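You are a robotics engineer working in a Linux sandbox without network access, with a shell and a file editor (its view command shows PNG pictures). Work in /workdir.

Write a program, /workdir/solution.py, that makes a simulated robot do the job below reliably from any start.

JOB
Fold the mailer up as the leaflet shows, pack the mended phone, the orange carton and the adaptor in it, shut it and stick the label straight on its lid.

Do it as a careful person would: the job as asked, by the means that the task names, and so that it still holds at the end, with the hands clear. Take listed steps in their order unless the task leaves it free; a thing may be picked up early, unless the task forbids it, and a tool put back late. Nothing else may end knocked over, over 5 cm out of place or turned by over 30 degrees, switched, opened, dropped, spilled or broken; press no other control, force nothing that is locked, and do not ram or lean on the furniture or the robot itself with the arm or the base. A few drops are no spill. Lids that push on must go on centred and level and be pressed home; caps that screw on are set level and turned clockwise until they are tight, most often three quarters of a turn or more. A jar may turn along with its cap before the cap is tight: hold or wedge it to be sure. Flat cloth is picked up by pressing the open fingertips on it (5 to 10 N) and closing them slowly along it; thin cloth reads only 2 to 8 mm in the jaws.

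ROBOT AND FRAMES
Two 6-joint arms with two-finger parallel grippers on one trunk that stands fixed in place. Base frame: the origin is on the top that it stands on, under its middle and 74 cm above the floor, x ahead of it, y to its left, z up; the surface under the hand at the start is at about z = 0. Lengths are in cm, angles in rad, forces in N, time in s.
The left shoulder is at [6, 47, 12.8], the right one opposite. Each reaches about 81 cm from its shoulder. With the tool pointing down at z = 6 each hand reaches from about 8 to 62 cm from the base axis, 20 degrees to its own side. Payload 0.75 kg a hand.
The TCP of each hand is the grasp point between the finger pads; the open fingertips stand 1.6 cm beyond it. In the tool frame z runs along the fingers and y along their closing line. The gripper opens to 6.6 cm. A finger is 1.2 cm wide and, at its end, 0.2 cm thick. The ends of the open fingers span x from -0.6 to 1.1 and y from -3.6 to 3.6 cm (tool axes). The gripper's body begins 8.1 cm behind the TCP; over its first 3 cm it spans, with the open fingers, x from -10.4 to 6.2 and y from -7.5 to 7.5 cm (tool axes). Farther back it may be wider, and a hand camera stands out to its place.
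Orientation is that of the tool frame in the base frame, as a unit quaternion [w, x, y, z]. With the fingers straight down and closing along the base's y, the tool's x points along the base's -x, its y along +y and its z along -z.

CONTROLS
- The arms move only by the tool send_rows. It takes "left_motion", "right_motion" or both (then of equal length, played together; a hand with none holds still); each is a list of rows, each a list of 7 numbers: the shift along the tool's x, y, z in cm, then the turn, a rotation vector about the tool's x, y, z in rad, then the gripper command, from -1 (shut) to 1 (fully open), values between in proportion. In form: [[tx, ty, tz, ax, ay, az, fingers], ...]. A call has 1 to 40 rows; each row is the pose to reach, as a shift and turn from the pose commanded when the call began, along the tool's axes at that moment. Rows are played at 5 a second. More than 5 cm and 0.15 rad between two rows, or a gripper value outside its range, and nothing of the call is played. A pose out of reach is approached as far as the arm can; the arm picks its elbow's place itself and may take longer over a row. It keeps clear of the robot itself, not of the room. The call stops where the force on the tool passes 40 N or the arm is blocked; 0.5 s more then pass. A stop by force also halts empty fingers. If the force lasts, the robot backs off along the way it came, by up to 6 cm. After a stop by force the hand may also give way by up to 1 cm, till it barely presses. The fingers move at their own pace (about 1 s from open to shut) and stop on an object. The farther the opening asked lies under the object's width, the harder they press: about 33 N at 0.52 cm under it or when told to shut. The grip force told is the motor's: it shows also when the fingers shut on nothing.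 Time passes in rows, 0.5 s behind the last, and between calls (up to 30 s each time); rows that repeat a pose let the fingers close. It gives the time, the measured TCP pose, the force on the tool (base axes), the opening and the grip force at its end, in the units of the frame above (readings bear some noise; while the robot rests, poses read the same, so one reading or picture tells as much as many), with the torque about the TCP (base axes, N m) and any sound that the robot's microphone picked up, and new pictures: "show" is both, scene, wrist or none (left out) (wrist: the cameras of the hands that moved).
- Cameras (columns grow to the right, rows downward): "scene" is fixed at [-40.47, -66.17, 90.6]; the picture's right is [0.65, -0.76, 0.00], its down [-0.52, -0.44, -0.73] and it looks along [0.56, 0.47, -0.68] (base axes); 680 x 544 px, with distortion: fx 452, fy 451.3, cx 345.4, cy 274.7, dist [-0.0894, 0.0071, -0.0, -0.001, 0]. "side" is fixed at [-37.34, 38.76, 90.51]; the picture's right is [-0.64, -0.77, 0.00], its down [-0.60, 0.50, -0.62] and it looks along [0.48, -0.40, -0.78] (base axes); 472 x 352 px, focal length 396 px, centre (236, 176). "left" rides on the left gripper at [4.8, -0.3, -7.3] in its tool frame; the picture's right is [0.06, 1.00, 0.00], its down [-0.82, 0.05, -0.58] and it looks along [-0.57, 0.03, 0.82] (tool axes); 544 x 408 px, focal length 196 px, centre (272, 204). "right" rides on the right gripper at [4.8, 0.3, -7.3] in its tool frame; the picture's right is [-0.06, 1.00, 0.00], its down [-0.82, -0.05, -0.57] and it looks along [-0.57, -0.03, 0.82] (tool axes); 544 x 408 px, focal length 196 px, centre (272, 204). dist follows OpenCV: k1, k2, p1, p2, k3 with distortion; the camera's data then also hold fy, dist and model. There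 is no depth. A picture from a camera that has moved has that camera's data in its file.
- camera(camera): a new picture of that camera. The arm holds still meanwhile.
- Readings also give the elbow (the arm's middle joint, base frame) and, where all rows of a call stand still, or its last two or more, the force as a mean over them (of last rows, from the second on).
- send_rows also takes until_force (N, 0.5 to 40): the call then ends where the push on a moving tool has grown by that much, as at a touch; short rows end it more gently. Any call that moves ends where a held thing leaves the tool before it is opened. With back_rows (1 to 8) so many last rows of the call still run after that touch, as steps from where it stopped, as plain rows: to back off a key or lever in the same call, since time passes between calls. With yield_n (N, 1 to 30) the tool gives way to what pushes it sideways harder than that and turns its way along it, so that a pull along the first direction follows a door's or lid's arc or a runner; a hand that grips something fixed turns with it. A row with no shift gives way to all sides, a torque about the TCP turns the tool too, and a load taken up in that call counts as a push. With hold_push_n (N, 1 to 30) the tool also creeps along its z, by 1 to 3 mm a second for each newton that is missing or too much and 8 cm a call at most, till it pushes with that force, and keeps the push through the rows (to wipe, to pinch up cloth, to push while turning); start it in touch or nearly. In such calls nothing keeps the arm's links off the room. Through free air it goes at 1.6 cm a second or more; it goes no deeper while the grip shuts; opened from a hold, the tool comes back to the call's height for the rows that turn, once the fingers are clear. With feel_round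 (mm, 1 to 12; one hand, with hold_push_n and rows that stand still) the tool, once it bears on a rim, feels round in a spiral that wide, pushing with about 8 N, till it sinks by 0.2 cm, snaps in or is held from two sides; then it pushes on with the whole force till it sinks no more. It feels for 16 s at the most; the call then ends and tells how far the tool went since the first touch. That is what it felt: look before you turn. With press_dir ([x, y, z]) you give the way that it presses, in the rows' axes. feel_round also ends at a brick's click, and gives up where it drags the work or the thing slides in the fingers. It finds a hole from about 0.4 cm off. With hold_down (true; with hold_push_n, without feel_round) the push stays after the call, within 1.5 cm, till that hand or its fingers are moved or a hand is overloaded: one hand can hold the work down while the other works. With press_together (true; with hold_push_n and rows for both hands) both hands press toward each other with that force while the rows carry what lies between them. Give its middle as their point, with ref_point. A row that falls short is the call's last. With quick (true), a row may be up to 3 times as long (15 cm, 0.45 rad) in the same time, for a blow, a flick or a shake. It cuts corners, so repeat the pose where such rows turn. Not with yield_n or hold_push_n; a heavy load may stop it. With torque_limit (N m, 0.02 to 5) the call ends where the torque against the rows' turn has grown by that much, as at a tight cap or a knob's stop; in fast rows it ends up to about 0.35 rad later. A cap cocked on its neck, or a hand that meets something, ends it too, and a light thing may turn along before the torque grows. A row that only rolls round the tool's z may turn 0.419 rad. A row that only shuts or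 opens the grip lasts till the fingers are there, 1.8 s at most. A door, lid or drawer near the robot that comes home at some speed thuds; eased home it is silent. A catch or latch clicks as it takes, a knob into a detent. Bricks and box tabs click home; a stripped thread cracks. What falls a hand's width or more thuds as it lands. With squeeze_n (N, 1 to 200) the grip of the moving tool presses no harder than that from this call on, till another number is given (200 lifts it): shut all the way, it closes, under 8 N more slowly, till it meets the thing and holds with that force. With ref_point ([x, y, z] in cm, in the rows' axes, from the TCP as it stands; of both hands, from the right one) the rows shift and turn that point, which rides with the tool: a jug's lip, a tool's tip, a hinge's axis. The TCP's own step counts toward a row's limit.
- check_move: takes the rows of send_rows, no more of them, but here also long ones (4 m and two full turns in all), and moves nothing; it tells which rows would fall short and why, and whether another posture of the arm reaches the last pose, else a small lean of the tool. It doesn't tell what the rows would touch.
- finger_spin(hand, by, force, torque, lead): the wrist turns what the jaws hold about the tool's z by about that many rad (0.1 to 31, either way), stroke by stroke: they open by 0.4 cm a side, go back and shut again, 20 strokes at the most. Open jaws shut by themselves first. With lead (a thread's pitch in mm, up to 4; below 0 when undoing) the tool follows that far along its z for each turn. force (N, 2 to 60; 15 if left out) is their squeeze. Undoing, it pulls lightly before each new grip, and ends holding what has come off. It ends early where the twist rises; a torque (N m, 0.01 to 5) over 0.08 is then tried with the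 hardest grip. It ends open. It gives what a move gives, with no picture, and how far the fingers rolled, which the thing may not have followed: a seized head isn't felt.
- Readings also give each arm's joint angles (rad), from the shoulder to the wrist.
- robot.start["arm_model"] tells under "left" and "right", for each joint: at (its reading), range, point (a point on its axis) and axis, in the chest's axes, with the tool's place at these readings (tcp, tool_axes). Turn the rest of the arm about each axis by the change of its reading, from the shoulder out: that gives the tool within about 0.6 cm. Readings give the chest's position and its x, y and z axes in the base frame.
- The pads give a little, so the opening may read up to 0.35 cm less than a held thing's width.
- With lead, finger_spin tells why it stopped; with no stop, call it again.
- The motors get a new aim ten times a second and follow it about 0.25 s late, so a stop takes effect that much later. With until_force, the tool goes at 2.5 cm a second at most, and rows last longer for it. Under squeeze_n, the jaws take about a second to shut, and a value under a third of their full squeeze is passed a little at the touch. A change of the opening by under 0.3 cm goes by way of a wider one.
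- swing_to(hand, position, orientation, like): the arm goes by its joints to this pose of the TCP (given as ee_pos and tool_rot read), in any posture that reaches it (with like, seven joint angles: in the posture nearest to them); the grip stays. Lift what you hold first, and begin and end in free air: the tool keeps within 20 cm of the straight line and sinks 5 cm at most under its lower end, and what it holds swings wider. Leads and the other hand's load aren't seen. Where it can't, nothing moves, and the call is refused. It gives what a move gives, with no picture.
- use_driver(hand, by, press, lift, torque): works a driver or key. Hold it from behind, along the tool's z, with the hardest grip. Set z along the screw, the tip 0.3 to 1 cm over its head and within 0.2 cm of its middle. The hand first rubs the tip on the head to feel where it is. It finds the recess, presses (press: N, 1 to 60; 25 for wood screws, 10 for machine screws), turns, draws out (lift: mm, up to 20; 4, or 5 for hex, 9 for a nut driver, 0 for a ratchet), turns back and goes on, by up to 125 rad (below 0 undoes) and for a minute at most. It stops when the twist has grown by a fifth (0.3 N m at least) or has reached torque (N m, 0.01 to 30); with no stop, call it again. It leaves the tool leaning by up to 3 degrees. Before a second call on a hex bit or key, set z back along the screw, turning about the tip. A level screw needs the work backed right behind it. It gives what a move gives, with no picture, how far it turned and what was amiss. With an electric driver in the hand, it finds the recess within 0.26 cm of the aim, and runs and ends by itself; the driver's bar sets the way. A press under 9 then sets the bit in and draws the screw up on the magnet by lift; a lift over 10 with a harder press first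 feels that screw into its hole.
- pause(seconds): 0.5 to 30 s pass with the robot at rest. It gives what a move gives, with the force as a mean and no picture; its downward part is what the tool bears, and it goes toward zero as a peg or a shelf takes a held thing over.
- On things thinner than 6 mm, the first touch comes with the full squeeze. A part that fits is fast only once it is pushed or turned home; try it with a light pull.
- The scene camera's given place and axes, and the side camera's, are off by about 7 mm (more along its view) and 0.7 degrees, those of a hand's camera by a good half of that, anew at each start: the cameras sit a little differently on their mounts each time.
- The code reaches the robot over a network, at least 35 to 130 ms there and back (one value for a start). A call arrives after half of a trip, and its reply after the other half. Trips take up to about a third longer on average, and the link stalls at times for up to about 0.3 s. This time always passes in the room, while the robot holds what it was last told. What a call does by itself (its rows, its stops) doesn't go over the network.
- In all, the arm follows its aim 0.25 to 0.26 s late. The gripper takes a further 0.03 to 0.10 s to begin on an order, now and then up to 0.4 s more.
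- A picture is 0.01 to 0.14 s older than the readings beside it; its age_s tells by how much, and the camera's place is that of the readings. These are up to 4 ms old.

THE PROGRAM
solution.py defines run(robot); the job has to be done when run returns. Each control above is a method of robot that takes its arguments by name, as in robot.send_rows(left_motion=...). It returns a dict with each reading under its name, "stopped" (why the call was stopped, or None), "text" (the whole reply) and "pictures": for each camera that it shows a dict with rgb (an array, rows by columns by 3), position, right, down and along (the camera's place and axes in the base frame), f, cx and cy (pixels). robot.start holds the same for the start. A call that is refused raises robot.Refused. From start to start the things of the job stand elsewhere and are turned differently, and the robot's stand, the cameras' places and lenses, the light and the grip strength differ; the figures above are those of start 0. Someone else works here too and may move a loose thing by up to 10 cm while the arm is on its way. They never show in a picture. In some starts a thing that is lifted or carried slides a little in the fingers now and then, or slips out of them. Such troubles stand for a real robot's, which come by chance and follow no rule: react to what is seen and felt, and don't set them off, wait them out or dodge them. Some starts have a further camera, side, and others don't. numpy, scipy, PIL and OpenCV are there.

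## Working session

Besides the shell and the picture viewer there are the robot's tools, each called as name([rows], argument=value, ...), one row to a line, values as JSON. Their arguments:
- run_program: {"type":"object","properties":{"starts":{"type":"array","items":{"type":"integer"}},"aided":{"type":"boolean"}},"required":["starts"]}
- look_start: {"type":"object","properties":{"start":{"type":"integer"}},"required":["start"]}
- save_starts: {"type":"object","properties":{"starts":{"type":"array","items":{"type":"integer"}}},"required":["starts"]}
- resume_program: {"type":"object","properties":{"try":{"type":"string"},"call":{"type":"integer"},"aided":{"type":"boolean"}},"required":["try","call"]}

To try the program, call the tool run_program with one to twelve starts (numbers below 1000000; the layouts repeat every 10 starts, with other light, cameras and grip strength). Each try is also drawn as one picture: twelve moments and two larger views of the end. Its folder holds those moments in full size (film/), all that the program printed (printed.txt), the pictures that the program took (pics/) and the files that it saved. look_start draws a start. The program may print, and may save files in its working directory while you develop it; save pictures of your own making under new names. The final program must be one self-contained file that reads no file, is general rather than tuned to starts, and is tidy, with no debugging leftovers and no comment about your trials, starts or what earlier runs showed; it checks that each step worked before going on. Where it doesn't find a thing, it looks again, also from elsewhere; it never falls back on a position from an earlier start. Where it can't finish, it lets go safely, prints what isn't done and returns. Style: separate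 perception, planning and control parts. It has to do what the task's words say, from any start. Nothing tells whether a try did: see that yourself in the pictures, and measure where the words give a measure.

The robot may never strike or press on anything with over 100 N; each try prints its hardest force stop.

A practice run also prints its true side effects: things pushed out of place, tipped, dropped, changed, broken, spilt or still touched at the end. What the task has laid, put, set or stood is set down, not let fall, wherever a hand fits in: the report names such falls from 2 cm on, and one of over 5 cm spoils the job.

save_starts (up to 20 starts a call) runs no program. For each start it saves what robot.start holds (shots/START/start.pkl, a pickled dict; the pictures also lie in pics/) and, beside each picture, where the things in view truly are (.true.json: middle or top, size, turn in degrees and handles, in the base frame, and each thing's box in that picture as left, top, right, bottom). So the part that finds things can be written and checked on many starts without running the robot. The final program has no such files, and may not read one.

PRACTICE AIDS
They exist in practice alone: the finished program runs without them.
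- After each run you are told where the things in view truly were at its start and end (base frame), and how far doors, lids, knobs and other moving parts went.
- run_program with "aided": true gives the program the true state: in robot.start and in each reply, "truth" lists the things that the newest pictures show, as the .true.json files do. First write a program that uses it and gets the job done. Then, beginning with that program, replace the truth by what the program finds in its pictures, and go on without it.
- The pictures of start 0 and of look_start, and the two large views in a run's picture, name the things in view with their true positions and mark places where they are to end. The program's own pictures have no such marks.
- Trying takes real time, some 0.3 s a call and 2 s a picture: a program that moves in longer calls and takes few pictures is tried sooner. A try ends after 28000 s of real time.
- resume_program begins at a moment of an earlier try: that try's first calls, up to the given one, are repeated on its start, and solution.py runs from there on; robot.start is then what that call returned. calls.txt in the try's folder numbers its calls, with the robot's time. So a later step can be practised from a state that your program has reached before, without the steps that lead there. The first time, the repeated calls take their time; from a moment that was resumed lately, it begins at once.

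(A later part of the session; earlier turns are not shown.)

```bash
cd /workdir && cat src/40_control.py dev/stub.py
```

```text
# =============================================================================
# Control
# =============================================================================

HANDS = {"left": 1, "right": -1}
ROW_TIME = 0.2


def read_pose(reply, hand):
    w, x, y, z = reply[hand + "_tool_rot"]
    return Pose(reply[hand + "_ee_pos"], Rotation.from_quat([x, y, z, w]).as_matrix())


class Hand:
    """One arm: its model, its latest readings, what it was told and what is wanted of it."""

    def __init__(self, start, name):
        self.name, self.side, self.moves = name, HANDS[name], Moves(HANDS[name])
        self.chain = Chain(start, name)
        camera = View(start["pictures"][name], name).pose
        self.model = ArmModel(self.chain, read_pose(start, name).inv() @ camera)
        self.read(start)
        self.accept_place()
        self.gap, self.load, self.push_depth = self.opening, NO_LOAD, 0.0

    def read(self, reply):
        self.read_tcp = read_pose(reply, self.name)
        self.joints = self.chain.inverse(self.read_tcp, np.array(reply[self.name + "_joint angles"])[JOINTS])
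        self.force = vec(*reply[self.name + "_wrist_force"])
        self.opening = reply[self.name + "_opening"]

    def guess_aim(self):
        """After a stop the robot aims at where it stood; from there it has sagged a little."""
        sag, play = self.chain.sag_and_play(self.joints)
        self.aim, self.aim_known = self.chain.forward(self.joints - np.clip(0, sag - play, sag + play)), False

    def accept_place(self):
        self.guess_aim()
        self.wanted, self.lean, self.push = self.joints.copy(), np.zeros(6), np.zeros(3)

    @property
    def tip(self):
        return self.model.tip(self.joints)

    @property
    def goal(self):
        return self.model.tip(self.wanted)

    def balls(self):
        return arm_balls(self.model, self.joints, self.opening, self.load)

    def aim_for(self, joints):
        """The TCP pose to command so that the joints, with their sag and friction, get to these angles."""
        step = joints - self.wanted
        self.lean = np.where(np.abs(step) > 3e-4, np.sign(step), self.lean)
        self.wanted = joints
        sag, play = self.chain.sag_and_play(joints)
        lead = self.chain.deflection(joints, self.push, self.push_depth)
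        self.lean = np.where(np.abs(lead) > 0.2 * play, np.sign(lead), self.lean)
        return self.chain.forward(joints - sag + self.lean * play + lead)

    def solve(self, tip, seed):
        joints, limits = self.model.joints_for(tip, seed), self.chain.limits
        if (np.abs(self.model.tip(joints).minus(tip)).max() > 0.02
                or (joints < limits[:, 0] + 0.04).any() or (joints > limits[:, 1] - 0.04).any()):
            raise Failed(f"the {self.name} hand cannot reach {tip.p.round(1)}")
        return joints

    def line(self, waypoints, speed):
        """Rows (joints, opening) along straight lines through waypoints (tip pose, opening)."""
        rows, pose, joints, gap = [], self.goal, self.wanted, self.gap
        for end, end_gap in waypoints:
            delta = end.minus(pose)
            count = int(max(np.linalg.norm(delta[:3]) / min(speed * ROW_TIME, 3.0), np.linalg.norm(delta[3:]) / 0.1,
                            abs(end_gap - gap) / 1.4)) + 1
            for k in range(1, count + 1):
                joints = self.solve(pose.nudged(delta * k / count), joints)
                rows.append((joints, gap + (end_gap - gap) * k / count))
            pose, gap = end, end_gap
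        return rows

    def through(self, route, gap, speed):
        """Rows along straight lines in joint space."""
        rows, joints = [], self.wanted
        for end in route:
            count = int(np.linalg.norm((end - joints) * JOINT_REACH) / (speed * ROW_TIME)) + 1
            rows += [(joints + (end - joints) * k / count, gap) for k in range(1, count + 1)]
            joints = end
        return rows


class Rig:
    """Both arms, the cameras and the microphone."""

    def __init__(self, robot):
        self.robot = robot
        self.hands = {name: Hand(robot.start, name) for name in HANDS}
        self.fixed_cameras = {name: None for name in robot.start["pictures"] if name not in HANDS}
        self.clicks = 0

    def call(self, control, **arguments):
        try:
            reply = getattr(self.robot, control)(**arguments)
        except self.robot.Refused as refusal:
            raise Failed(f"{control} was refused: {refusal}") from None
        if control != "camera":
            for hand in self.hands.values():
                hand.read(reply)
        self.clicks += sum(line.count("click") for line in reply["text"].split("\n") if "heard" in line)
        return reply

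    def look(self, name):
        view = View(self.call("camera", camera=name)["pictures"][name], name)
        if name in HANDS:
            hand = self.hands[name]
            view.joints, view.opening, view.pose = hand.joints, hand.opening, hand.model.camera(hand.joints)
        else:
            view.pose = self.fixed_cameras[name] or view.pose
        return view

    def look_all(self):
        return [self.look(name) for name in [*self.fixed_cameras, *self.hands]]

    def wait(self, seconds):
        self.call("pause", seconds=seconds)

    def swing(self, hand, tip):
        """Goes through free air by the joints; this also makes the commanded pose known."""
        joints = hand.model.joints_for(tip, hand.wanted)
        aim = hand.aim_for(joints)
        x, y, z, w = Rotation.from_matrix(aim.R).as_quat().tolist()
        reply = self.call("swing_to", hand=hand.name, position=aim.p.tolist(), orientation=[w, x, y, z],
                          like=np.insert(joints, 2, 0.0).tolist())
        hand.aim, hand.aim_known = aim, True
        if reply["stopped"]:
            hand.accept_place()
            raise Failed(f"the {hand.name} hand was stopped: {reply['stopped']}")

    def play(self, paths):
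        """Plays rows (joints, opening) for one hand or both together."""
        rows, last = [], {hand: hand.aim for hand in paths}
        for k in range(max(len(path) for path in paths.values())):
            row = {hand: path[min(k, len(path) - 1)] for hand, path in paths.items()}
            aims = {hand: hand.aim_for(joints) for hand, (joints, _) in row.items()}
            steps = {hand: aims[hand].minus(last[hand]) for hand in paths}
            parts = int(max(max(np.linalg.norm(d[:3]) / 4.8, np.linalg.norm(d[3:]) / 0.145) for d in steps.values())) + 1
            rows += [{hand: (last[hand].nudged(steps[hand] * i / parts), row[hand][1]) for hand in paths}
                     for i in range(1, parts + 1)]
            last = aims
        try:
            while rows:
                rows = self.send(rows)
        except Failed:
            for hand in self.hands.values():
                hand.accept_place()
            raise

    def send(self, rows):
        """Sends the first of these rows {hand: (aim, opening)} and gives back those that are left."""
        motions = {}
        for hand in rows[0]:
            to_tool, motion = hand.aim.inv(), []
            for row in rows[:40]:
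                hand.aim, hand.gap = row[hand]
                step = to_tool @ hand.aim
                motion.append([*step.p.tolist(), *logm(step.R).tolist(), float(np.clip(2 * hand.gap / FULL_OPENING - 1, -1, 1))])
            motions[hand.name + "_motion"] = motion
        reply = self.call("send_rows", **motions)
        if reply["stopped"] and "left the tool" in reply["stopped"] and not any(len(hand.load) for hand in rows[0]):
            # A panel that slides off empty fingers is no reason to stop.
            return self.take_up(rows[int(re.search(r"stopped in row (\d+)", reply["text"]).group(1)) - 1:])
        if reply["stopped"] or "out of reach" in reply["text"]:
            raise Failed(f"a move ended early: {reply['stopped'] or 'out of reach'}")
        return rows[40:]

    def take_up(self, rows):
        """Rows that go on after a stop, which has made both hands go slack."""
        holding = {hand: (hand.aim, hand.gap) for hand in self.hands.values() if hand not in rows[0] and hand.push.any()}
        for hand in self.hands.values():
            hand.guess_aim()
        waiting = {hand: (hand.aim, gap) for hand, (_, gap) in rows[0].items()}
        rows = [{**holding, **row} for row in [waiting] * 3 + rows]
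        halfway = [{hand: (hand.aim.nudged(aim.minus(hand.aim) / 2), gap) for hand, (aim, gap) in row.items()} for row in rows[:4:3]]
        return halfway[:1] + rows[:3] + [{**halfway[1], **holding}] + rows[3:]


# ---------------- development harness ----------------
import pickle, time, os, sys, traceback, copy
np.set_printoptions(precision=2, suppress=True, linewidth=200)
_print=print; LOUD=False
def print(*a,**k):
    text=' '.join(map(str,a))
    with open('log.txt','a') as f: f.write(text+k.get('end','\n'))
    if LOUD or not text.startswith(('  ','##')): _print(*a,**k)
TRUTH={}; T0=time.time(); CALLS=[0]; NOW={}; CLOCK=[0]; SEEN={}
SHORT={'mailer lid':'lid','mailer tuck flap':'tuck','mailer back wall':'back','mailer front wall':'front'}
for _s,_n in(('left','L'),('right','R')):
    for _a,_b in(('lid wing','wing'),('back ear','backear'),('front ear','frontear'),('inner wall','inner'),('outer wall','outer'),('wall top','top')): SHORT[f'mailer {_s} {_a}']=_b+_n
LONG={'phone':'mended phone','carton':'orange carton','adaptor':'adaptor'}
PREV=[None]
def _note(reply):
    CLOCK[0]=reply.get('clock',CLOCK[0])
    odd=[l for l in reply['text'].split('\n') if l and not l.startswith(('taken','clock','left_','right_','chest','left joints allow','right joints allow','stops so far'))]
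    if odd and CALLS[0]: print('   >> call',CALLS[0],' | '.join(odd)[:90],*([PREV[0],'->',[reply.get(h+'_wrist_force') for h in HANDS]] if reply.get('stopped') else []))
    if 'left_wrist_force' in reply: PREV[0]=[reply.get(h+'_wrist_force') for h in HANDS]
    for t in reply.get('truth') or []:
        TRUTH[t['name']]=t; SEEN[t['name']]=CALLS[0]
        if 'now' in t: NOW[SHORT[t['name']]]=t['now']
class Spy:
    def __init__(s,r): s._r=r; s.start=r.start; s.Refused=r.Refused
    def __getattr__(s,n):
        f=getattr(s._r,n)
        def g(**kw):
            r=f(**kw); CALLS[0]+=1; _note(r); return r
        return g
def true_mailer():
    t=TRUTH['mailer']; tilt=t['tilt']; yaw=t['yaw']+90; c=vec(*t['centre'])
    base=float(np.degrees(np.arcsin(np.clip((c[2]-.15)/6.15,0,1)))) if tilt>2 else 0
    return flat_pose(*(c[:2]-6.15*(1-cosd(base))*vec(cosd(yaw),sind(yaw))),yaw),{**NOW,'base':base}
def true_item(n): t=TRUTH[LONG[n]]; return Block.standing(*t['centre'][:2],t['yaw']+90,ITEMS[n])
def true_label():
    t=TRUTH['label']; F=flat_pose(*t['centre'][:2],t['yaw']+90,7.5)
    return F@Pose((-(4.5-t['size'][1]/2),0,0)) if t['size'][1]<8.5 else F
def fmt(a): return ' '.join(f'{k}={v:.0f}' for k,v in a.items() if abs(v)>1.5)
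def plain(o):
    if isinstance(o,Pose): return ('@Pose',o.p,o.R)
    if isinstance(o,Block): return ('@Block',plain(o.pose),o.size)
    if isinstance(o,Hand): return ('@Hand',o.name)
    if isinstance(o,View): return ('@View',dict(name=o.name,png=cv2.imencode('.png',o.rgb)[1],pose=plain(o.pose),focal=o.focal,centre=o.centre,dist=o.dist,joints=o.joints,opening=o.opening))
    if isinstance(o,dict): return {k:plain(v) for k,v in o.items()}
    if isinstance(o,(list,tuple,set)): return type(o)(plain(v) for v in o)
    return o
def unplain(o,hands=None):
    if isinstance(o,tuple) and o and isinstance(o[0],str) and o[0][0]=='@':
        if o[0]=='@Pose': return Pose(o[1],o[2])
        if o[0]=='@Block': return Block(unplain(o[1]),o[2])
        if o[0]=='@Hand': return hands[o[1]]
        d=o[1]; P=unplain(d['pose'])
        v=View(dict(rgb=cv2.imdecode(d['png'],1),position=P.p,right=P.R[:,0],down=P.R[:,1],along=P.R[:,2],f=d['focal'][0],fy=d['focal'][1],cx=d['centre'][0]+.5,cy=d['centre'][1]+.5,dist=d['dist']),d['name'])
        v.joints,v.opening=d['joints'],d['opening']; return v
    if isinstance(o,dict): return {k:unplain(v,hands) for k,v in o.items()}
    if isinstance(o,(list,tuple,set)): return type(o)(unplain(v,hands) for v in o)
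    return o
JOB=[None]; STEP=['']
def dump(kind,**d):
    j=JOB[0]
    pickle.dump(plain(dict(d,kind=kind,step=STEP[0],truth=dict(TRUTH),now=dict(NOW),age={k:CALLS[0]-c for k,c in SEEN.items()},mailer=dict(j.mailer.__dict__),blocks=j.blocks,
        tips={n:h.tip for n,h in j.rig.hands.items()},values={n:h.model.values for n,h in j.rig.hands.items()})),open(f'obs_{CALLS[0]:04d}_{kind}.pkl','wb'))
def save_state(job,number,first):
    S=dict(number=number,calls=CALLS[0],start=first,now=dict(NOW),truth=dict(TRUTH),seen=dict(SEEN),mailer=job.mailer.__dict__,fixed=job.rig.fixed_cameras,clicks=job.rig.clicks,
      job={k:v for k,v in job.__dict__.items() if k not in('rig','left','right','mailer','phases')},
      hands={n:dict({k:v for k,v in h.__dict__.items() if k not in('chain','model','moves')},values=h.model.values) for n,h in job.rig.hands.items()})
    pickle.dump(plain(S),open(f'state_{number:02d}.pkl','wb'))
def load_state(robot,path):
    S=pickle.load(open('/workdir/runs/'+path,'rb')); spy=Spy(robot); spy.start=S['start']; job=Job(spy); S=unplain(S,job.rig.hands)
    CALLS[0]=S['calls']; NOW.update(S['now']); TRUTH.update(S['truth']); SEEN.update(S['seen']); job.__dict__.update(S['job']); job.mailer.__dict__.update(S['mailer'])
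    job.rig.fixed_cameras,job.rig.clicks=S['fixed'],S['clicks']
    for n,h in job.rig.hands.items(): h.model.values=S['hands'][n].pop('values'); h.__dict__.update(S['hands'][n])
    return job,S['number'],S['start']
RESUME=None; STOP=99; USE_TRUTH=set(); MAXFAIL=3
def wrap_perception():
    g=globals()
    for meth in('track','search'):
        def f(self,views,*a,_real=getattr(Mailer,meth,None),_n=meth,**k):
            dump(_n,views=views,args=a); msg=''; r=True
            if _real and 'mailer' not in USE_TRUTH: t=time.time(); r=_real(self,views,*a,**k); msg=f' [{_n[0]}{self.usual_misfit:.0f}]'
            if self.pose is None: return r
            if 'mailer' in TRUTH:
                P,A=true_mailer()
                if 'mailer' in USE_TRUTH: self.pose,self.angles=P,A
                else:
                    e=self.pose.minus(P); msg+=f' ERR {e[:2]} {np.degrees(e[5]):.1f} '+' '.join(f'{k}{self.angles.get(k,0)-v:+.0f}' for k,v in A.items() if abs(self.angles.get(k,0)-v)>5)
                print(f'  c{CALLS[0]} {P.p[:2]} {P.yaw:.0f} t{TRUTH["mailer"]["tilt"]}',fmt({k:v for k,v in A.items() if abs(v-LAST.get(k,0))>2.5}),msg); LAST.update({k:v for k,v in A.items() if abs(v-LAST.get(k,0))>2.5})
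            else: print(f'  c{CALLS[0]} {self.pose.p[:2]} {self.pose.yaw:.0f}',fmt({k:v for k,v in self.angles.items() if abs(v-LAST.get(k,0))>2.5}),msg); LAST.update({k:v for k,v in self.angles.items() if abs(v-LAST.get(k,0))>2.5})
            return r
        setattr(Mailer,meth,f)
    def item(name,views,mailer,*a,_real=g.get('locate_item')):
        dump('item'+name,views=views,args=a)
        if 'items' in USE_TRUTH: return true_item(name) if LONG[name] in TRUTH else None
        r=_real(name,views,mailer,*a); t=true_item(name) if LONG[name] in TRUTH else None
        print('  ',name,None if r is None else (r.pose.p.round(1),round(r.pose.yaw)),'' if t is None or r is None else f'ERR {(r.pose.p-t.pose.p)[:2]} {wrap(r.pose.yaw-t.pose.yaw,180):.0f}',np.array(DEBUG[-1])); return r
    def label(views,*a,_real=g.get('locate_label')):
        dump('label',views=views,args=a)
        if 'label' in USE_TRUTH: return true_label() if 'label' in TRUTH else None
        r=_real(views,*a); t=true_label() if 'label' in TRUTH else None
        print('   label',None if r is None else (r.p.round(1),round(r.yaw)),'' if t is None or r is None else f'ERR {(r.p-t.p)[:2]} {wrap(r.yaw-t.yaw):.0f}',np.array(DEBUG[-1])); return r
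    def held(view,tip,_real=g.get('locate_held_label')):
        dump('held',views=view,args=(tip,)); t=TRUTH.get('label'); T=None
        if t:
            c=tip.inv()@vec(*t['centre']); T=(c[2]+4.5,Pose((c[0],0,0)))
        if 'label' in USE_TRUTH: print('   held',T[0],T[1].p); return T if abs(c[1])<2 and 0<c[2]<5 else None
        r=_real(view,tip); print('   held',r and (r[0].round(1),r[1].p.round(1),np.degrees(logm(r[1].R)).round(0)),'TRUE',T and (T[0].round(1),T[1].p.round(1)),DEBUG[-1][0]); return r
    for n in('lies_in_box','locate_stuck_label','find_blank'):
        def f(*a,_real=g[n],_n=n):
            r=_real(*a); print('  ',_n,(r.p,round(r.yaw,1)) if isinstance(r,Pose) else r,np.array(DEBUG[-1])); return r
        g[n]=f
    g['locate_item'],g['locate_label'],g['locate_held_label']=item,label,held
LAST={}
def run(robot):
    wrap_perception()
    if RESUME: job,begin,first=load_state(robot,RESUME)
    else: _note(robot.start); job,begin,first=Job(Spy(robot)),0,robot.start
    JOB[0]=job; steps=job.steps(); FIRST[0]=first
    for number,step in list(enumerate(steps))[begin:STOP]:
        save_state(job,number,first); STEP[0]=step[0]; print(f'## {number} {step[0][:26]} c{CALLS[0]} {CLOCK[0]:.0f}s')
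        try: job.attempt(*step,tries=MAXFAIL)
        except Failed as e: print('GIVEN UP',e); break
        except Exception: print(traceback.format_exc()); return
    else:
        save_state(job,number+1,first); print('END call',CALLS[0])
        if STOP>len(steps): job.finish()
    for n in list(LONG.values())+['label']:
        if n in TRUTH and job.mailer.pose: t=TRUTH[n]; print(n,(job.mailer.pose.inv()@vec(*t['centre'])).round(1),round(wrap(t['yaw']-job.mailer.pose.yaw,180)),t['tilt'],t['foot_top_z'],end='; ')

def brief(h,t,cams=('side',),keys=None):
    j=JOB[0]
    for c in cams:
        if c in j.rig.fixed_cameras or c in j.rig.hands: j.rig.look(c)
    P,A=true_mailer(); Bi=P.inv(); s=h.moves.suffix; e=(Bi@h.tip).minus(Bi@h.goal)
    print(f'  c{CALLS[0]}',t,'tip',(Bi@h.tip).p.round(1),'err',e[:3].round(1),'F',(Bi.R@h.force).round(0),'w',h.opening,
          ' '.join(f'{k[:6]}={A.get(k,0):.0f}' for k in keys or ('outer'+s,'top'+s,'inner'+s,'front','back')),P.p[:2].round(1),round(P.yaw,1),TRUTH['mailer']['tilt'],'clk',j.rig.clicks)
FIRST=[None]
def mark(n): save_state(JOB[0],n,FIRST[0]); print('mark',n,'call',CALLS[0])
EXP=None
_run=run
def run(robot):
    if not EXP: return _run(robot)
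    wrap_perception(); job,begin,FIRST[0]=load_state(robot,RESUME); JOB[0]=job
    try: EXP(job)
    except Exception: print(traceback.format_exc())

def _release(self,gap,_r=Job.release):
    P=true_mailer()[0] if 'mailer' in TRUTH else self.mailer.pose
    if DBG: self.rig.look('scene'); P=true_mailer()[0]; print('   release tip',(P.inv()@self.left.tip).p,'goal',(self.mailer.pose.inv()@self.left.goal).p,'box moved',(self.mailer.pose.inv()@P).p)
    _r(self,gap)
Job.release=_release; DBG=False

def snap(cams=('right',)):
    for c in cams:
        v=JOB[0].rig.look(c); cv2.imwrite(f'snap_{CALLS[0]:04d}_{c}.png',v.rgb[...,::-1])
```

```bash
cd /workdir && sed -n 1,370p src/50_job.py
```

```text
# =============================================================================
# The job
# =============================================================================

BASE_FRAME = Pose()


class Worker:
    """Looks, moves and holds, with what is known of the table kept up to date."""

    def __init__(self, robot):
        self.rig = Rig(robot)
        self.left, self.right = self.rig.hands["left"], self.rig.hands["right"]
        self.mailer, self.blocks, self.label = Mailer(), {}, None
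        self.holder, self.views = None, {}

    # -- looking --

    def look_all(self):
        self.views = {view.name: view for view in self.rig.look_all()}
        return list(self.views.values())

    def observe(self, **expected):
        """Updates the mailer's pose and shape; `expected` are the angles that the last move should have left."""
        before = self.mailer.pose
        self.mailer.track(self.look_all(), expected)
        if not self.mailer.is_near(before, 3.5, 10):
            raise Failed("the mailer is not where it was")

    def angle(self, panel):
        return self.mailer.angles.get(panel, 0.0)

    # -- moving --

    def other(self, hand):
        return self.left if hand is self.right else self.right

    def room(self, hand, but=None):
        return Room({name: block for name, block in self.blocks.items() if name != but},
                    self.mailer.pose, self.mailer.angles, [self.other(hand).balls()])

    def go(self, hand, *waypoints, speed=8.0, frame=None):
        """Straight through waypoints, which are in the mailer's frame unless another is given."""
        frame = frame or self.mailer.pose
        self.rig.play({hand: hand.line([(frame @ pose, gap) for pose, gap in waypoints], speed)})

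    def travel(self, hand, waypoint, frame=None, but=None):
        """Through free air, round whatever is in the way."""
        tip, gap = (frame or self.mailer.pose) @ waypoint[0], waypoint[1]
        joints = posture(hand.model, tip)
        route = joints is not None and plan_route(hand.model, hand.wanted, joints, max(gap, hand.opening),
                                                  self.room(hand, but), hand.load)
        if not route:
            raise Failed(f"the {hand.name} hand has no way to {tip.p.round(1)}")
        self.rig.play({hand: hand.through(route, gap, 22)})
        if not hand.aim_known or np.linalg.norm(hand.tip.p - tip.p) > 0.6:
            self.rig.swing(hand, tip)

    def stay(self, hand, gap=None, push=None, rows=2):
        """Changes the opening or the force with which the hand pushes, without moving it."""
        hand.push = hand.push if push is None else push
        self.go(hand, *[(hand.goal, hand.gap if gap is None else gap)] * rows, frame=BASE_FRAME)

    def draw_back(self, hand, distance, rise=0.0):
        """Stops pushing, rises a little and backs away along the fingers."""
        hand.push = np.zeros(3)
        start = raised((hand.goal, hand.gap), rise)
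        self.go(hand, start, backed(start, distance), speed=12, frame=BASE_FRAME)

    def park(self, hand):
        pose, gap = hand.moves.parked()
        self.travel(hand, (pose, 0 if len(hand.load) else gap), BASE_FRAME)

    # -- holding the mailer --

    def press(self, hand, waypoint, force=12):
        """Sets the fingertips on a spot and keeps pushing down."""
        pose, gap = waypoint
        corner = np.abs(pose.R[2, :2]) @ (FINGER_HALF_WIDTH, FINGER_END + gap / 2)
        self.travel(hand, backed(raised(waypoint, 1.8 + self.angle("base") / 4), 1.8))
        self.go(hand, raised(waypoint, corner + 0.5), speed=15)
        self.go(hand, raised(waypoint, corner - 0.15), speed=3)
        self.stay(hand, push=-force * EZ)

    def hold_wall(self, hand):
        """This hand pinches the front wall and holds it upright; then the other one lets go."""
        if self.holder is not hand:
            angle = self.angle("front")
            self.travel(hand, hand.moves.round_front_wall(angle, 9, 3))
            self.go(hand, hand.moves.round_front_wall(angle, gap=3))
            self.stay(hand, gap=0, rows=3)
            if not 0.1 < hand.opening < 0.7:
                raise Failed("the front wall is not in the fingers")
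            self.let_go_of_wall()
            self.holder = hand
        self.lean_wall(87)

    def lean_wall(self, angle, force=10):
        self.holder.push = self.mailer.pose.R @ vec(3 * (angle > 90), 0, -force)
        self.go(self.holder, *[self.holder.moves.round_front_wall(angle)] * 2)

    def let_go_of_wall(self):
        hand, self.holder = self.holder, None
        if hand:
            self.stay(hand, push=np.zeros(3), rows=1)
            self.stay(hand, gap=3, rows=1)
            self.draw_back(hand, 4.5)

    def stand_back(self, keep_hold):
        """Takes the hands away from the work after something went wrong."""
        for hand in sorted(self.rig.hands.values(), key=lambda hand: hand is self.holder):
            if hand is self.holder and keep_hold and 0.1 < hand.opening < 0.7:
                continue
            if hand is self.holder:
                self.holder = None
            for move in (lambda: self.stay(hand, hand.gap if len(hand.load) else max(hand.gap, hand.opening + 1), np.zeros(3)),
                         lambda: self.draw_back(hand, 5, 0.5), lambda: self.park(hand)):
                try:
                    move()
                except Failed as trouble:
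                    print(f"While standing back: {trouble}.")


class Job(Worker):
    """The steps of the job."""

    def __init__(self, robot):
        super().__init__(robot)
        self.phases = work_phases()
        self.phase = self.place = self.carried = self.feeder_edge = None
        self.packed, self.clicked = set(), set()
        self.lid_home = self.label_taken = self.label_laid = False

    def steps(self):
        """(title, action, check) in the order of the work."""
        left, right, angle = self.left, self.right, self.angle

        def side(hand):
            s = hand.moves.suffix
            return [(f"turn the {hand.name} {wall} ear in", partial(self.fold_ear, hand, wall),
                     lambda name=wall + "ear" + s: angle(name) > 80) for wall in ("back", "front")] + [
                (f"roll the {hand.name} side over", partial(self.roll_side, hand),
                 lambda: hand in self.clicked and angle("outer" + s) > 80)]

        def wing(hand):
            return (f"fold the {hand.name} wing", partial(self.fold_wing, hand), lambda: angle("wing" + hand.moves.suffix) > 85)

        def place(phase, move):
            return (f"bring the mailer to its place for the {phase}", partial(move, phase),
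                    lambda: self.phase == phase and self.mailer.is_near(self.place, 1.8, 5))

        return [("find the mailer and the things", self.survey, lambda: len(self.blocks) == 4),
                place("walls", self.drag_blank),
                ("lift the front edge", self.lift_front_edge, lambda: angle("back") > 8 or angle("front") > 15),
                ("crease the front wall", self.crease_front_wall, lambda: angle("front") > 15),
                ("fold the back wall", self.fold_back_wall, lambda: angle("back") > 60),
                ("fold the front wall", self.fold_front_wall, lambda: angle("front") > 60),
                ("prop the back wall", self.prop_back_wall, lambda: angle("backearR") < -35),
                *side(left), place("second side", partial(self.shift_mailer, left)), *side(right),
                wing(right), wing(left),
                ("fold the tuck flap", self.fold_tuck, lambda: angle("tuck") > 49),
                place("packing", partial(self.shift_mailer, right)),
                *[(f"pack the {name}", partial(self.pack, name), lambda name=name: name in self.packed) for name in ITEMS],
                ("shut the lid", self.shut_lid, lambda: self.lid_home and angle("back") + angle("lid") > 162),
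                ("take the label", self.take_label, lambda: self.label_taken),
                ("stick the label on", self.stick_label, self.label_sits)]

    def attempt(self, title, step, done, tries=4):
        """Does a step until its check passes."""
        for attempt in range(tries):
            try:
                self.keep_in_place()
                step()
                if done():
                    return
                print(f"{title}: not yet as it should be.")
            except Failed as trouble:
                print(f"{title}: {trouble}.")
            if self.carried and not self.has_grip_on(self.carried):
                self.left.load, self.carried = NO_LOAD, None
            self.stand_back(keep_hold=attempt < 2)
            if self.mailer.pose:
                self.mailer.search(self.look_all())
            if done():
                return
        raise Failed(f"{tries} tries did not do it")

    def finish(self):
        """Sets down whatever is still held, and takes the hands away."""
        try:
            if self.carried:
                self.set_down(free_spot(self.left, self.carried, np.c_[self.mailer.edges(), np.ones(len(EDGE_POINTS))], self.room(self.left)))
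            if len(self.right.load):
                self.travel(self.right, self.right.moves.with_label(-1, 7, 42), self.label)
                self.right.load = NO_LOAD
                self.go(self.right, *[self.right.moves.with_label(-1, 1, 42, gap) for gap in (0, 3)], speed=3, frame=self.label)
        except Failed as trouble:
            print(f"While setting down: {trouble}.")
        self.stand_back(keep_hold=False)

    # -- finding things --

    def survey(self):
        for hand in self.rig.hands.values():
            self.rig.swing(hand, hand.moves.parked()[0])
        if self.mailer.pose is None:
            self.calibrate()
        self.find_label()
        self.find_items(list(ITEMS))

    def calibrate(self):
        """Finds the flat blank, and uses it to measure the errors of the arms and the cameras."""
        for hand in self.rig.hands.values():
            hand.model.values = np.zeros(len(ArmModel.SPREAD))
        blank = find_blank(self.look_all()) or next(filter(None, map(find_blank, self.lookout_views(self.right))), None)
        if blank is None:
            raise Failed("the flat mailer is nowhere to be seen")
        calibration = Calibration({name: hand.model for name, hand in self.rig.hands.items()}, blank)
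        for hand in self.rig.hands.values():
            views, centre = [], Pose((np.clip(blank.p[0], 18, 26), hand.side * np.clip(hand.side * blank.p[1], -6, 10), 0))
            for waypoint in hand.moves.over_blank():
                shifts = (centre.shifted(k * hand.moves.outward) for k in range(0, 30, 2))
                self.go(hand, waypoint, speed=20, frame=next(
                    (frame for frame in shifts if posture(hand.model, frame @ waypoint[0]) is not None), centre))
                views.append(self.rig.look(hand.name))
            self.go(hand, raised((hand.goal, hand.gap), 10), hand.moves.parked(), speed=20, frame=BASE_FRAME)
            if not calibration.add_hand(hand.name, views):
                raise Failed(f"the {hand.name} camera's pictures do not fit the blank")
        for name in self.rig.fixed_cameras:
            self.rig.fixed_cameras[name] = calibration.fixed_camera(self.rig.look(name))
        self.mailer.pose = calibration.blank

    def lookout_views(self, hand):
        """Pictures from ever more places."""
        views = [self.rig.look(name) for name in self.rig.fixed_cameras]
        for waypoint in hand.moves.lookouts():
            self.travel(hand, waypoint, BASE_FRAME)
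            views.append(self.rig.look(hand.name))
            yield views

    def find_items(self, names):
        for views in self.lookout_views(self.left):
            found = {name: locate_item(name, views, self.mailer) for name in names}
            self.blocks.update({name: block for name, block in found.items() if block})
            names = [name for name in names if not found[name]]
            if not names:
                return
        raise Failed(f"the {names[0]} is nowhere to be seen")

    def block(self, name):
        if name not in self.blocks:
            self.find_items([name])
        return self.blocks[name]

    def find_label(self):
        for views in self.lookout_views(self.right):
            if self.note_label(locate_label(views)):
                return
        raise Failed("the label is nowhere to be seen")

    def note_label(self, label):
        """Until the label has been touched, it also tells where its feeder is."""
        self.label = label or self.label
        if label and self.feeder_edge is None:
            middle = label @ vec(FEEDER_BEHIND_LABEL - OVERHANG / 2, 0, 0)
            self.blocks["feeder"] = Block.standing(*middle[:2], label.yaw, FEEDER + (OVERHANG, 0, 0))
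        return label

    # -- bringing the mailer to where it is worked on --

    def keep_in_place(self):
        """Brings the mailer back if it has been pushed far off."""
        if self.phase and not self.mailer.is_near(self.place, 4, 12) and not self.lid_home:
            if self.angle("back") < 35 and self.angle("front") < 45:
                self.drag_blank(self.phase)
            elif self.angle("front") > 55 and not self.carried:
                self.shift_mailer(self.holder or self.right, self.phase)

    def drag_blank(self, phase):
        """Clears the way, and draws the flat blank along with a hand in the notch on either side."""
        fixed = Room({"feeder": self.blocks["feeder"]})
        places = {name: choose_place(self.rig.hands, each, fixed) for name, each in self.phases.items()}
        self.phase, self.place = phase, places[phase]
        route = slide_route(self.mailer.pose, places[phase], {}, fixed)
        taken = np.vstack([swept_balls(places[name], *each[1:]) for name, each in self.phases.items()]
                          + [swept_balls(pose, {}, {"left": [self.left.moves.in_notch()]}) for pose in [self.mailer.pose] + route])
        for name in sorted(ITEMS, key=lambda name: name != self.carried):
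            if name == self.carried or (self.block(name).distances(taken[:, :3]) - taken[:, 3]).min() < 1.5:
                spot = free_spot(self.left, name, taken, self.room(self.left, but=name))
                self.pick(name)
                self.set_down(spot)
        hands = self.rig.hands.values()
        for hand in hands:
            self.travel(hand, hand.moves.in_notch(2, 5))
        self.observe()

        def both(waypoints, speed):
            self.rig.play({hand: hand.line(waypoints(hand), speed) for hand in hands})

        def in_notch(hand, place, slack, z):
            return place @ hand.moves.in_notch(slack, z)[0], 0

        start = self.mailer.pose
        both(lambda hand: [in_notch(hand, start, 1.2, 1)], 12)
        both(lambda hand: [in_notch(hand, start, 1.2, -0.3)], 3)
        floor = {hand: hand.tip.p[2] - 0.05 for hand in hands}
        route = slide_route(start, places[phase], {}, fixed)
        both(lambda hand: [in_notch(hand, start, slack, floor[hand]) for slack in (0.6, 0, -0.6)]
             + [in_notch(hand, place, -0.6, floor[hand]) for place in route], 15)
        both(lambda hand: [in_notch(hand, places[phase], 0.6, 0.5), in_notch(hand, places[phase], 1, 8)], 8)
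        self.mailer.pose = places[phase]
        self.observe()

    def shift_mailer(self, hand, phase):
        """Slides the mailer along by its front wall."""
        room = Room(self.blocks)
        place = choose_place(self.rig.hands, self.phases[phase], room)
        self.hold_wall(hand)
        self.park(self.other(hand))
        self.stay(hand, push=np.zeros(3), rows=1)
        self.observe(front=87)
        grip = self.mailer.pose.inv() @ hand.goal
        route = slide_route(self.mailer.pose, place, self.mailer.angles, room)
        self.go(hand, *[(pose @ grip, 0) for pose in route], speed=6, frame=BASE_FRAME)
        self.phase, self.place, self.mailer.pose = phase, place, place
        self.observe()

    # -- folding --

    def lift_front_edge(self):
        """With the back wall held down, a finger's pad on the cut front edge tips the blank up about the back crease."""
        hand, edge = self.right, self.right.moves.before_edge
        self.press(self.left, self.left.moves.on_back_wall(), 18)
        self.travel(hand, edge(1.5, 4))
        self.observe()

        def offset():
            u, _, z = (self.mailer.pose.inv() @ hand.tip).p - edge(0, 0)[0].p
            return -u, z

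        for top in (30, 54):
            self.go(hand, edge(1.5, 4), edge(0.9, 0.7), speed=15)
            self.go(hand, edge(0.9, -0.4), speed=3)
            floor = offset()[1]
            self.go(hand, edge(-2, floor - 0.1), speed=2)
            touch = offset()[0]
            self.go(hand, *[edge(max(touch, -0.4) - 2.8 if angle < 32 else touch - 0.7, floor, angle)
                            for angle in range(6, top + 1, 6)], speed=11)
            self.go(hand, *[edge(touch + 0.2 * k, floor, top * (1 - k / 8)) for k in range(1, 5)], edge(1.5, floor, 0.35 * top), speed=10)
        self.observe(base=15, back=15)

    def crease_front_wall(self):
        """Bends the front wall just so far that a finger gets under it again once the base lies flat."""
        hand, moves = self.right, self.right.moves
        self.travel(hand, moves.at_front(-15, 6))
        self.go(hand, moves.at_front(-14.5, 0.7), moves.at_front(-12, 0.7), speed=10)
        self.draw_back(self.left, 5, 2)
        self.press(self.left, self.left.moves.on_base())
        self.mailer.angles["base"] = 0
        self.go(hand, *map(moves.behind_front_wall, np.linspace(8, 68, 5)))
        self.go(hand, *map(moves.behind_front_wall, np.linspace(68, 15, 4)), moves.at_front(-15.5, 2), moves.at_front(-15.5, 7),
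                moves.at_front(-12, 13), speed=12)
        self.observe(base=0, front=30, back=15)

    def fold_back_wall(self):
        """Pressing the base down lifts the lid; a hand gets under its wing and folds the back wall far over."""
        hand, moves = self.left, self.left.moves
        self.draw_back(hand, 6, 2)
```

```bash
cd /workdir && sed -n 371,720p src/50_job.py
```

```text
        self.travel(hand, moves.under_wing(3, 6))
        self.observe(base=self.angle("back"))
        self.press(self.right, self.right.moves.on_base_from_front())
        self.observe(base=0)
        self.go(hand, moves.under_wing(3), moves.under_wing())
        self.go(hand, *[moves.behind_back_wall(*row) for row in BACK_WALL_UP])
        self.rig.wait(2)
        self.go(hand, *[moves.behind_back_wall(*row) for row in BACK_WALL_RELEASE])
        self.go(hand, (hand.goal.shifted(self.mailer.pose.R @ vec(3, 14, 4)), 0), speed=12, frame=BASE_FRAME)
        self.observe(back=72)

    def fold_front_wall(self):
        hand, moves = self.right, self.right.moves
        self.draw_back(hand, 2, 2)
        self.travel(hand, moves.at_front(-15.5, 5))
        self.observe()
        self.press(self.left, self.left.moves.on_base_at_back())
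        self.observe(base=0)
        self.go(hand, moves.at_front(-15, 3), moves.at_front(-14.5, 0.6), moves.at_front(-12.3, 0.6), speed=10)
        self.go(hand, *map(moves.behind_front_wall, np.linspace(8, 135, 10)))
        self.draw_back(self.left, 9, 2)
        self.go(hand, *map(moves.behind_front_wall, np.linspace(135, 165, 4)))
        self.go(hand, *map(moves.behind_front_wall, np.linspace(165, 60, 7)), moves.at_front(-12, 10), speed=12)
        self.observe(front=74)

    def prop_back_wall(self):
        """Bends the right back ear backwards: it then stands on the table and keeps the back wall upright."""
        hand, round_ear = self.right, self.right.moves.round_back_ear
        self.shift_mailer(self.left, "walls")
        self.lean_wall(87)
        self.travel(hand, backed(round_ear(self.angle("back"), self.angle("backearR"), 3), 5))
        self.observe(front=87)
        wall, ear = self.angle("back"), self.angle("backearR")
        self.go(hand, backed(round_ear(wall, ear, 3), 4), round_ear(wall, ear, 3))
        self.stay(hand, gap=0, rows=3)
        self.go(hand, *[round_ear(92, angle) for angle in np.linspace(ear, -102, 8)], speed=10)
        self.rig.wait(8)
        self.go(hand, *[round_ear(90, angle) for angle in np.linspace(-102, -60, 4)], round_ear(90, -60, 3),
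                backed(round_ear(88, -60, 3), 4.5), backed(round_ear(88, -30, 3), 6), backed(round_ear(88, 0, 3), 8), speed=10)
        self.observe(back=84, backearR=-58)

    def fold_ear(self, hand, wall):
        name = wall + "ear" + hand.moves.suffix
        self.hold_wall(self.other(hand))
        for stroke in EAR_STROKES[wall]:
            ear, top = partial(hand.moves.behind_ear, wall, stroke), stroke[-1][0]
            if self.angle(name) > 0.55 * top - 10 and top < 150:
                continue
            self.travel(hand, ear(self.angle(name) - 20))
            self.go(hand, *map(ear, np.linspace(self.angle(name) - 20, top, 14)), speed=10)
            self.rig.wait(1.5)
            self.go(hand, *map(ear, np.linspace(top, 0.55 * top - 20, 7)), speed=12)
            self.draw_back(hand, 3)
            self.observe(**{name: 0.53 * top})

    def roll_side(self, hand):
        """Raises a side, curls its inner wall down over the ears, and presses its tabs in."""
        moves, s = hand.moves, hand.moves.suffix
        if not self.clicked and self.angle("backearR") > -56 and self.angle("inner" + s) > 30:
            self.prop_back_wall()
        self.hold_wall(self.other(hand))
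        outer, inner = self.angle("outer" + s), self.angle("inner" + s)
        if outer > 80 and inner > 80:
            self.travel(hand, backed(moves.astride_side(*SIDE_PRESS, 3.6), 7))
        elif inner > 30:
            self.travel(hand, backed(moves.regaining_side(outer), 6))
            self.lean_wall(89, 16)
            self.go(hand, *map(moves.regaining_side, np.linspace(outer, 90, 5)), speed=5)
            self.curl_side(hand, SIDE_DOWN[2:])
        else:
            if outer < 25:
                self.get_under_side(hand)
            else:
                self.travel(hand, moves.raising_side(outer - 15, *look_up(SIDE_UP, outer - 15)))
            self.raise_side(hand, [row for row in SIDE_UP if row[0] > outer - 15])
            self.curl_side(hand, SIDE_DOWN)
        self.press_tabs(hand)

    def get_under_side(self, hand):
        """The other hand lifts the front. A slide to the right meanwhile swings the propping ear out further."""
        moves, holder = hand.moves, self.other(hand)
        slide = vec(-0.5, -1.5, 0) * (not self.clicked)
        self.travel(hand, moves.under_side(26.5, 4))
        self.stay(holder, push=np.zeros(3), rows=1)
        grip = (self.mailer.pose.inv() @ holder.tip).shifted(slide)
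        self.go(holder, (grip.shifted((0.4, 0, 3.2)), 0))
        self.mailer.pose = self.mailer.pose @ Pose(slide)
        self.go(hand, moves.under_side(26, 0.3), moves.under_side(24, 0.3))
        self.go(holder, (grip.shifted(-slide), 0))
        self.stay(holder, push=-10 * EZ)
        self.observe()

    def raise_side(self, hand, rows):
        moves, s = hand.moves, hand.moves.suffix
        lean = 88 if self.clicked else 95
        self.lean_wall(lean)
        self.observe(front=min(lean, 92))
        self.go(hand, *[moves.raising_side(*row) for row in rows])
        self.go(hand, *[moves.curling_side(*row) for row in SIDE_OVER], speed=6)
        self.lean_wall(89, 16)
        self.observe(**{"front": 87, "outer" + s: 90, "top" + s: 47, "inner" + s: 11})

    def curl_side(self, hand, rows):
        moves, s = hand.moves, hand.moves.suffix
        self.go(hand, *[moves.curling_side(*row) for row in rows], moves.astride_side(-1.2, 2.5, 5, 3.6),
                moves.astride_side(*SIDE_PRESS, 3.6), speed=5)
        self.observe(**{"outer" + s: 90, "top" + s: 85, "inner" + s: 62})

    def press_tabs(self, hand):
        """A hard squeeze brings the inner wall's tabs over their slots, a light one keeps them there,
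        and the gripper's body presses them in."""
        moves, s, clicks = hand.moves, hand.moves.suffix, self.rig.clicks
        self.go(hand, moves.astride_side(*SIDE_PRESS, 2.2), opened(moves.astride_side(*SIDE_PRESS, 0.9), 0), speed=3)
        self.stay(hand, rows=3)
        self.stay(hand, gap=0.8)
        self.go(hand, raised((hand.goal, 0.8), -0.7), speed=3, frame=BASE_FRAME)
        hand.push_depth = 10
        for force in (12, 22):
            self.stay(hand, push=-force * EZ, rows=3)
        hand.push_depth = 0
        if self.rig.clicks > clicks:
            self.clicked.add(hand)
        self.stay(hand, 3, np.zeros(3))
        self.draw_back(hand, 9, 1)
        self.observe(**{"top" + s: 86, "inner" + s: 93})
        if hand in self.clicked and self.angle("outer" + s) > 80:
            self.mailer.lock(**{"outer" + s: 90, "top" + s: 86, "inner" + s: 93, "frontear" + s: 90, "backear" + s: 90})

    def fold_wing(self, hand):
        name, wing = "wing" + hand.moves.suffix, hand.moves.behind_wing
        self.hold_wall(self.other(hand))
        self.lean_wall(90)
        first = wing(self.angle(name) - 28, self.angle("lid") + self.angle("back") - 86)
        self.travel(hand, first)
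        self.go(hand, *map(wing, np.arange(min(self.angle(name) - 20, 100), 115, 9)), speed=2.5)
        self.go(hand, *map(wing, np.linspace(120, 176, 7)), wing(176, -13), speed=6)
        self.rig.wait(1)
        self.go(hand, *[wing(angle, 0) for angle in np.linspace(176, 65, 7)], speed=12)
        self.draw_back(hand, 3)
        self.observe(**{name: 97})

    def fold_tuck(self):
        hand, round_tuck = self.left, self.left.moves.round_tuck
        self.hold_wall(self.right)
        self.travel(hand, backed(round_tuck(self.angle("lid"), self.angle("tuck"), 4), 5))
        self.observe()
        lid, tuck = self.angle("lid") + self.angle("back") - 85, self.angle("tuck")
        self.go(hand, round_tuck(lid, tuck, 4))
        self.stay(hand, gap=0, rows=3)
        self.go(hand, *[round_tuck(*row) for row in np.linspace((lid, tuck), (-5, 114), 9)])
        self.go(hand, *[round_tuck(*row) for row in np.linspace((-5, 114), (-2, 62), 5)], round_tuck(-2, 62, 4),
                backed(round_tuck(-2, 62, 4), 5))
        self.observe(tuck=59)

    # -- packing --

    def pick(self, name):
        """Takes a thing from the table, after a last look from right above it."""
        hand = self.left
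        if self.carried:
            return
        for _ in range(6):
            block = self.block(name)
            grasp = grasp_for(hand, block, self.room(hand, but=name))
            if grasp is None:
                self.nudge(name)
                continue
            self.travel(hand, (grasp.shifted(6 * EZ), FULL_OPENING), BASE_FRAME)
            seen = locate_item(name, [self.rig.look(hand.name)], self.mailer, block)
            if seen is None:
                self.find_items([name])
                continue
            self.blocks[name] = seen
            grasp = grasp_for(hand, seen, self.room(hand, but=name))
            if grasp and np.linalg.norm(grasp.minus(hand.goal)[[0, 1, 5]] * (1, 1, 5)) < 1.5:
                break
        else:
            raise Failed(f"the hand finds no way to take the {name}")
        self.go(hand, (grasp.shifted(3.5 * EZ), FULL_OPENING), (grasp, FULL_OPENING), speed=6, frame=BASE_FRAME)
        self.stay(hand, gap=0, rows=3)
        if not self.has_grip_on(name):
            raise Failed(f"the {name} is not in the fingers, which closed to {hand.opening} cm")
        self.carried, block = name, self.blocks.pop(name)
        hand.load = Block(hand.tip.inv() @ block.pose, block.size).balls()
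        self.go(hand, (grasp.shifted(4 * EZ), 0), frame=BASE_FRAME)

    def has_grip_on(self, name):
        return abs(self.left.opening - ITEMS[name][1] + 0.15) < 0.5

    def carry(self, waypoint, frame=None):
        self.travel(self.left, waypoint, frame)
        if not self.has_grip_on(self.carried):
            raise Failed(f"the {self.carried} has slipped in the fingers")

    def nudge(self, name):
        """Pushes a thing out from where the hand cannot take it."""
        hand, block = self.left, self.blocks[name]
        out = unit((block.pose.p - hand.chain.points[0]) * [1, 1, 0])
        way = block.pose.R[:, 0] * np.sign(block.pose.R[:, 0] @ out)
        start = Pose((*(block.pose.p - way * (block.size[0] / 2 + 2.3))[:2], 0.5), turn(np.cross(EZ, out), 22) @ tool_axes(-EZ, -out))
        self.travel(hand, (start.shifted(9 * EZ), 0), BASE_FRAME)
        self.go(hand, (start, 0), (start.shifted(10 * way), 0), speed=6, frame=BASE_FRAME)
        self.go(hand, (start.shifted(9.5 * way), 0), (start.shifted(9 * way + 8 * EZ), 0), frame=BASE_FRAME)
        self.find_items([name])

    def release(self, gap):
        self.left.load, self.carried = NO_LOAD, None
        self.stay(self.left, gap=gap, rows=3)

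    def set_down(self, spot):
        hand, name = self.left, self.carried
        tip = grasp_for(hand, spot, self.room(hand))
        self.carry((tip.shifted(4 * EZ), 0), BASE_FRAME)
        self.go(hand, (tip.shifted(0.8 * EZ), 0), frame=BASE_FRAME)
        self.go(hand, (tip.shifted(-0.1 * EZ), 0), speed=3, frame=BASE_FRAME)
        self.release(FULL_OPENING)
        self.blocks[name] = spot
        self.draw_back(hand, 6)

    def pack(self, name):
        hand, way = self.left, partial(self.left.moves.packing, name)
        self.let_go_of_wall()
        if not self.packed:
            self.park(self.right)
        if name not in self.blocks and not self.carried:
            self.travel(hand, (way(0), 3))
            if self.see_packed(name):
                return
        self.pick(name)
        self.carry((way(0), 0))
        self.observe()
        self.go(hand, (way(1), 0), (way(2), 0), speed=6)
        self.go(hand, (way(3), 0), speed=3)
        gap = hand.opening + 0.65
        self.release(gap)
        self.go(hand, (way(3).shifted(2 * EZ), gap), speed=5)
        self.go(hand, (way(1), 3), (way(0), 3))
        self.see_packed(name)

    def see_packed(self, name):
        self.observe()
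        if lies_in_box(name, self.views["left"], self.mailer):
            self.packed.add(name)
        return name in self.packed

    # -- shutting and labelling --

    def shut_lid(self):
        """The open fingers straddle the crease of lid and tuck flap, and lead the flap in behind the front wall."""
        hand, moves = self.left, self.left.moves
        first = moves.astride_lid(180 - self.angle("back") - self.angle("lid"), self.angle("tuck"), *LID_DOWN[0][2:])
        self.travel(hand, opened(backed(first, 4), 6))
        self.observe()
        self.go(hand, first, speed=6)
        self.go(hand, *[moves.astride_lid(*row) for a, b in zip(LID_DOWN, LID_DOWN[1:]) for row in np.linspace(a, b, 4)[1:]], speed=6)
        self.go(hand, *[moves.on_lid(*row) for row in LID_HOME], speed=5)
        self.stay(hand, push=-12 * EZ, rows=3)
        self.lid_home = hand.tip.p[2] < LID_TOP + 0.9
        self.draw_back(hand, 8, 2)
        self.observe(back=90, lid=90, tuck=88)

    def take_label(self):
        """The front finger flips the label's overhanging end up, and the fingers pinch it."""
        hand = self.right
        at = partial(hand.moves.with_label, elevation=78)
        self.mailer.lock(back=91, lid=90, tuck=88, wingL=90, wingR=90, base=0)
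        self.travel(hand, at(-5.2, 5, gap=FULL_OPENING), self.label)
        if not self.note_label(locate_label([self.rig.look(hand.name)], self.label)):
            self.find_label()
            raise Failed("the label is not where it was")
        if self.feeder_edge is None:
            self.feeder_edge = self.label @ vec(OVERHANG - LABEL[0] / 2, 0, 0)
        overhang = (self.label.inv() @ self.feeder_edge)[0] + LABEL[0] / 2
        self.go(hand, at(-5.3, 3, gap=FULL_OPENING), at(-5.1, -1.15, gap=FULL_OPENING), speed=4, frame=self.label)
        for angle in range(0, 76, 15):
            x, z = -4.1 + overhang * (1 - cosd(angle)), overhang * sind(angle) - 1.15
            self.go(hand, *[at(x, z, gap=FULL_OPENING)] * 3, speed=2, frame=self.label)
        self.go(hand, *[at(x, z, gap=gap) for gap in (3, 1, 0, 0, 0)], speed=2, frame=self.label)
        self.go(hand, *[at(x, z) for x, z in ((-1.6, 3), (-1, 5), (1, 7), (2, 10), (2, 14))], speed=3, frame=self.label)
        if locate_label([self.rig.look(hand.name)], self.label) is None:
            hand.load, self.label_taken = ball_row((0, 0, 1), (0, 0, 6), 3, 4), True

    def stick_label(self):
        if not self.label_laid:
            self.lay_label()
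        self.travel(self.left, self.left.moves.dabbing(0, 0, 1.5))
        for u, v in ((0, 0), (-3.3, 2), (-3.3, -2), (0.5, -2), (3.8, -2), (3.8, 2), (0.5, 2)):
            self.dab(u, v)
        self.draw_back(self.left, 8, 2)
        self.stay(self.left, gap=FULL_OPENING)
        self.observe()

    def label_sits(self):
        label = self.label_laid and locate_stuck_label(list(self.views.values()), self.mailer.pose @ Pose((LID_MIDDLE, 0, LID_TOP)))
        return bool(label) and abs(label.yaw) < 8 and abs(label.p[0]) < 1.6 and abs(label.p[1]) < 3

    def lay_label(self):
        """Lays the far end on the lid first; the other hand dabs it down while this one lets go."""
        hand, helper = self.right, self.left
        self.park(helper)
        self.travel(hand, hand.moves.with_label(-1.6, LID_TOP + 8, 42))
        for u, v, height in ((4, 2.5, 7), (6, 6, 9), (2, 7, 11)):
            self.travel(helper, helper.moves.dabbing(u, v, height, FULL_OPENING))
            self.observe()
            held = locate_held_label(list(self.views.values()), hand.tip)
            if held:
                break
        else:
            raise Failed("the label is not to be seen in the fingers")
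        free, askew = held

        def at(angle, back=0.0, rise=0.0, gap=0):
            pose, _ = hand.moves.with_label(LID_MIDDLE + LABEL[0] / 2 - free * cosd(angle) - back,
                                            LID_TOP + max(free * sind(angle), 0.7) + rise, 42, gap)
            return pose @ askew.inv(), gap

        self.go(helper, helper.moves.dabbing(4, 2, 7))
        self.go(hand, at(42, rise=1), speed=3)
        hand.load, self.label_laid = NO_LOAD, True
        self.go(hand, *map(at, (42, 36, 25, 12, 5)), speed=3)
        self.dab(3, 0)
        out = LABEL[0] - free
        self.go(hand, at(5, gap=2), at(5, gap=2), at(5, out, gap=2), at(5, out + 1, 0.2, 2), at(5, out + 3.5, 1.3, 2), speed=3)
        self.go(hand, at(5, out + 3.5, 7, 2))
        self.park(hand)
        self.draw_back(helper, 0, 1.5)

    def dab(self, u, v):
        hand, moves = self.left, self.left.moves
        hand.push = np.zeros(3)
        self.go(hand, raised((self.mailer.pose.inv() @ hand.goal, 0), 1.2), moves.dabbing(u, v, 1.5))
        self.go(hand, moves.dabbing(u, v, 0.25), speed=3)
        self.stay(hand, push=-8 * EZ)


def run(robot):
    job = Job(robot)
    steps = job.steps()
    for number, step in enumerate(steps):
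        try:
            job.attempt(*step)
        except Failed as trouble:
            print(f"Given up, as {trouble}. Not done: {'; '.join(title for title, *_ in steps[number:])}.")
            break
    else:
        print("The mailer is folded, packed, shut and labelled.")
    job.finish()
```

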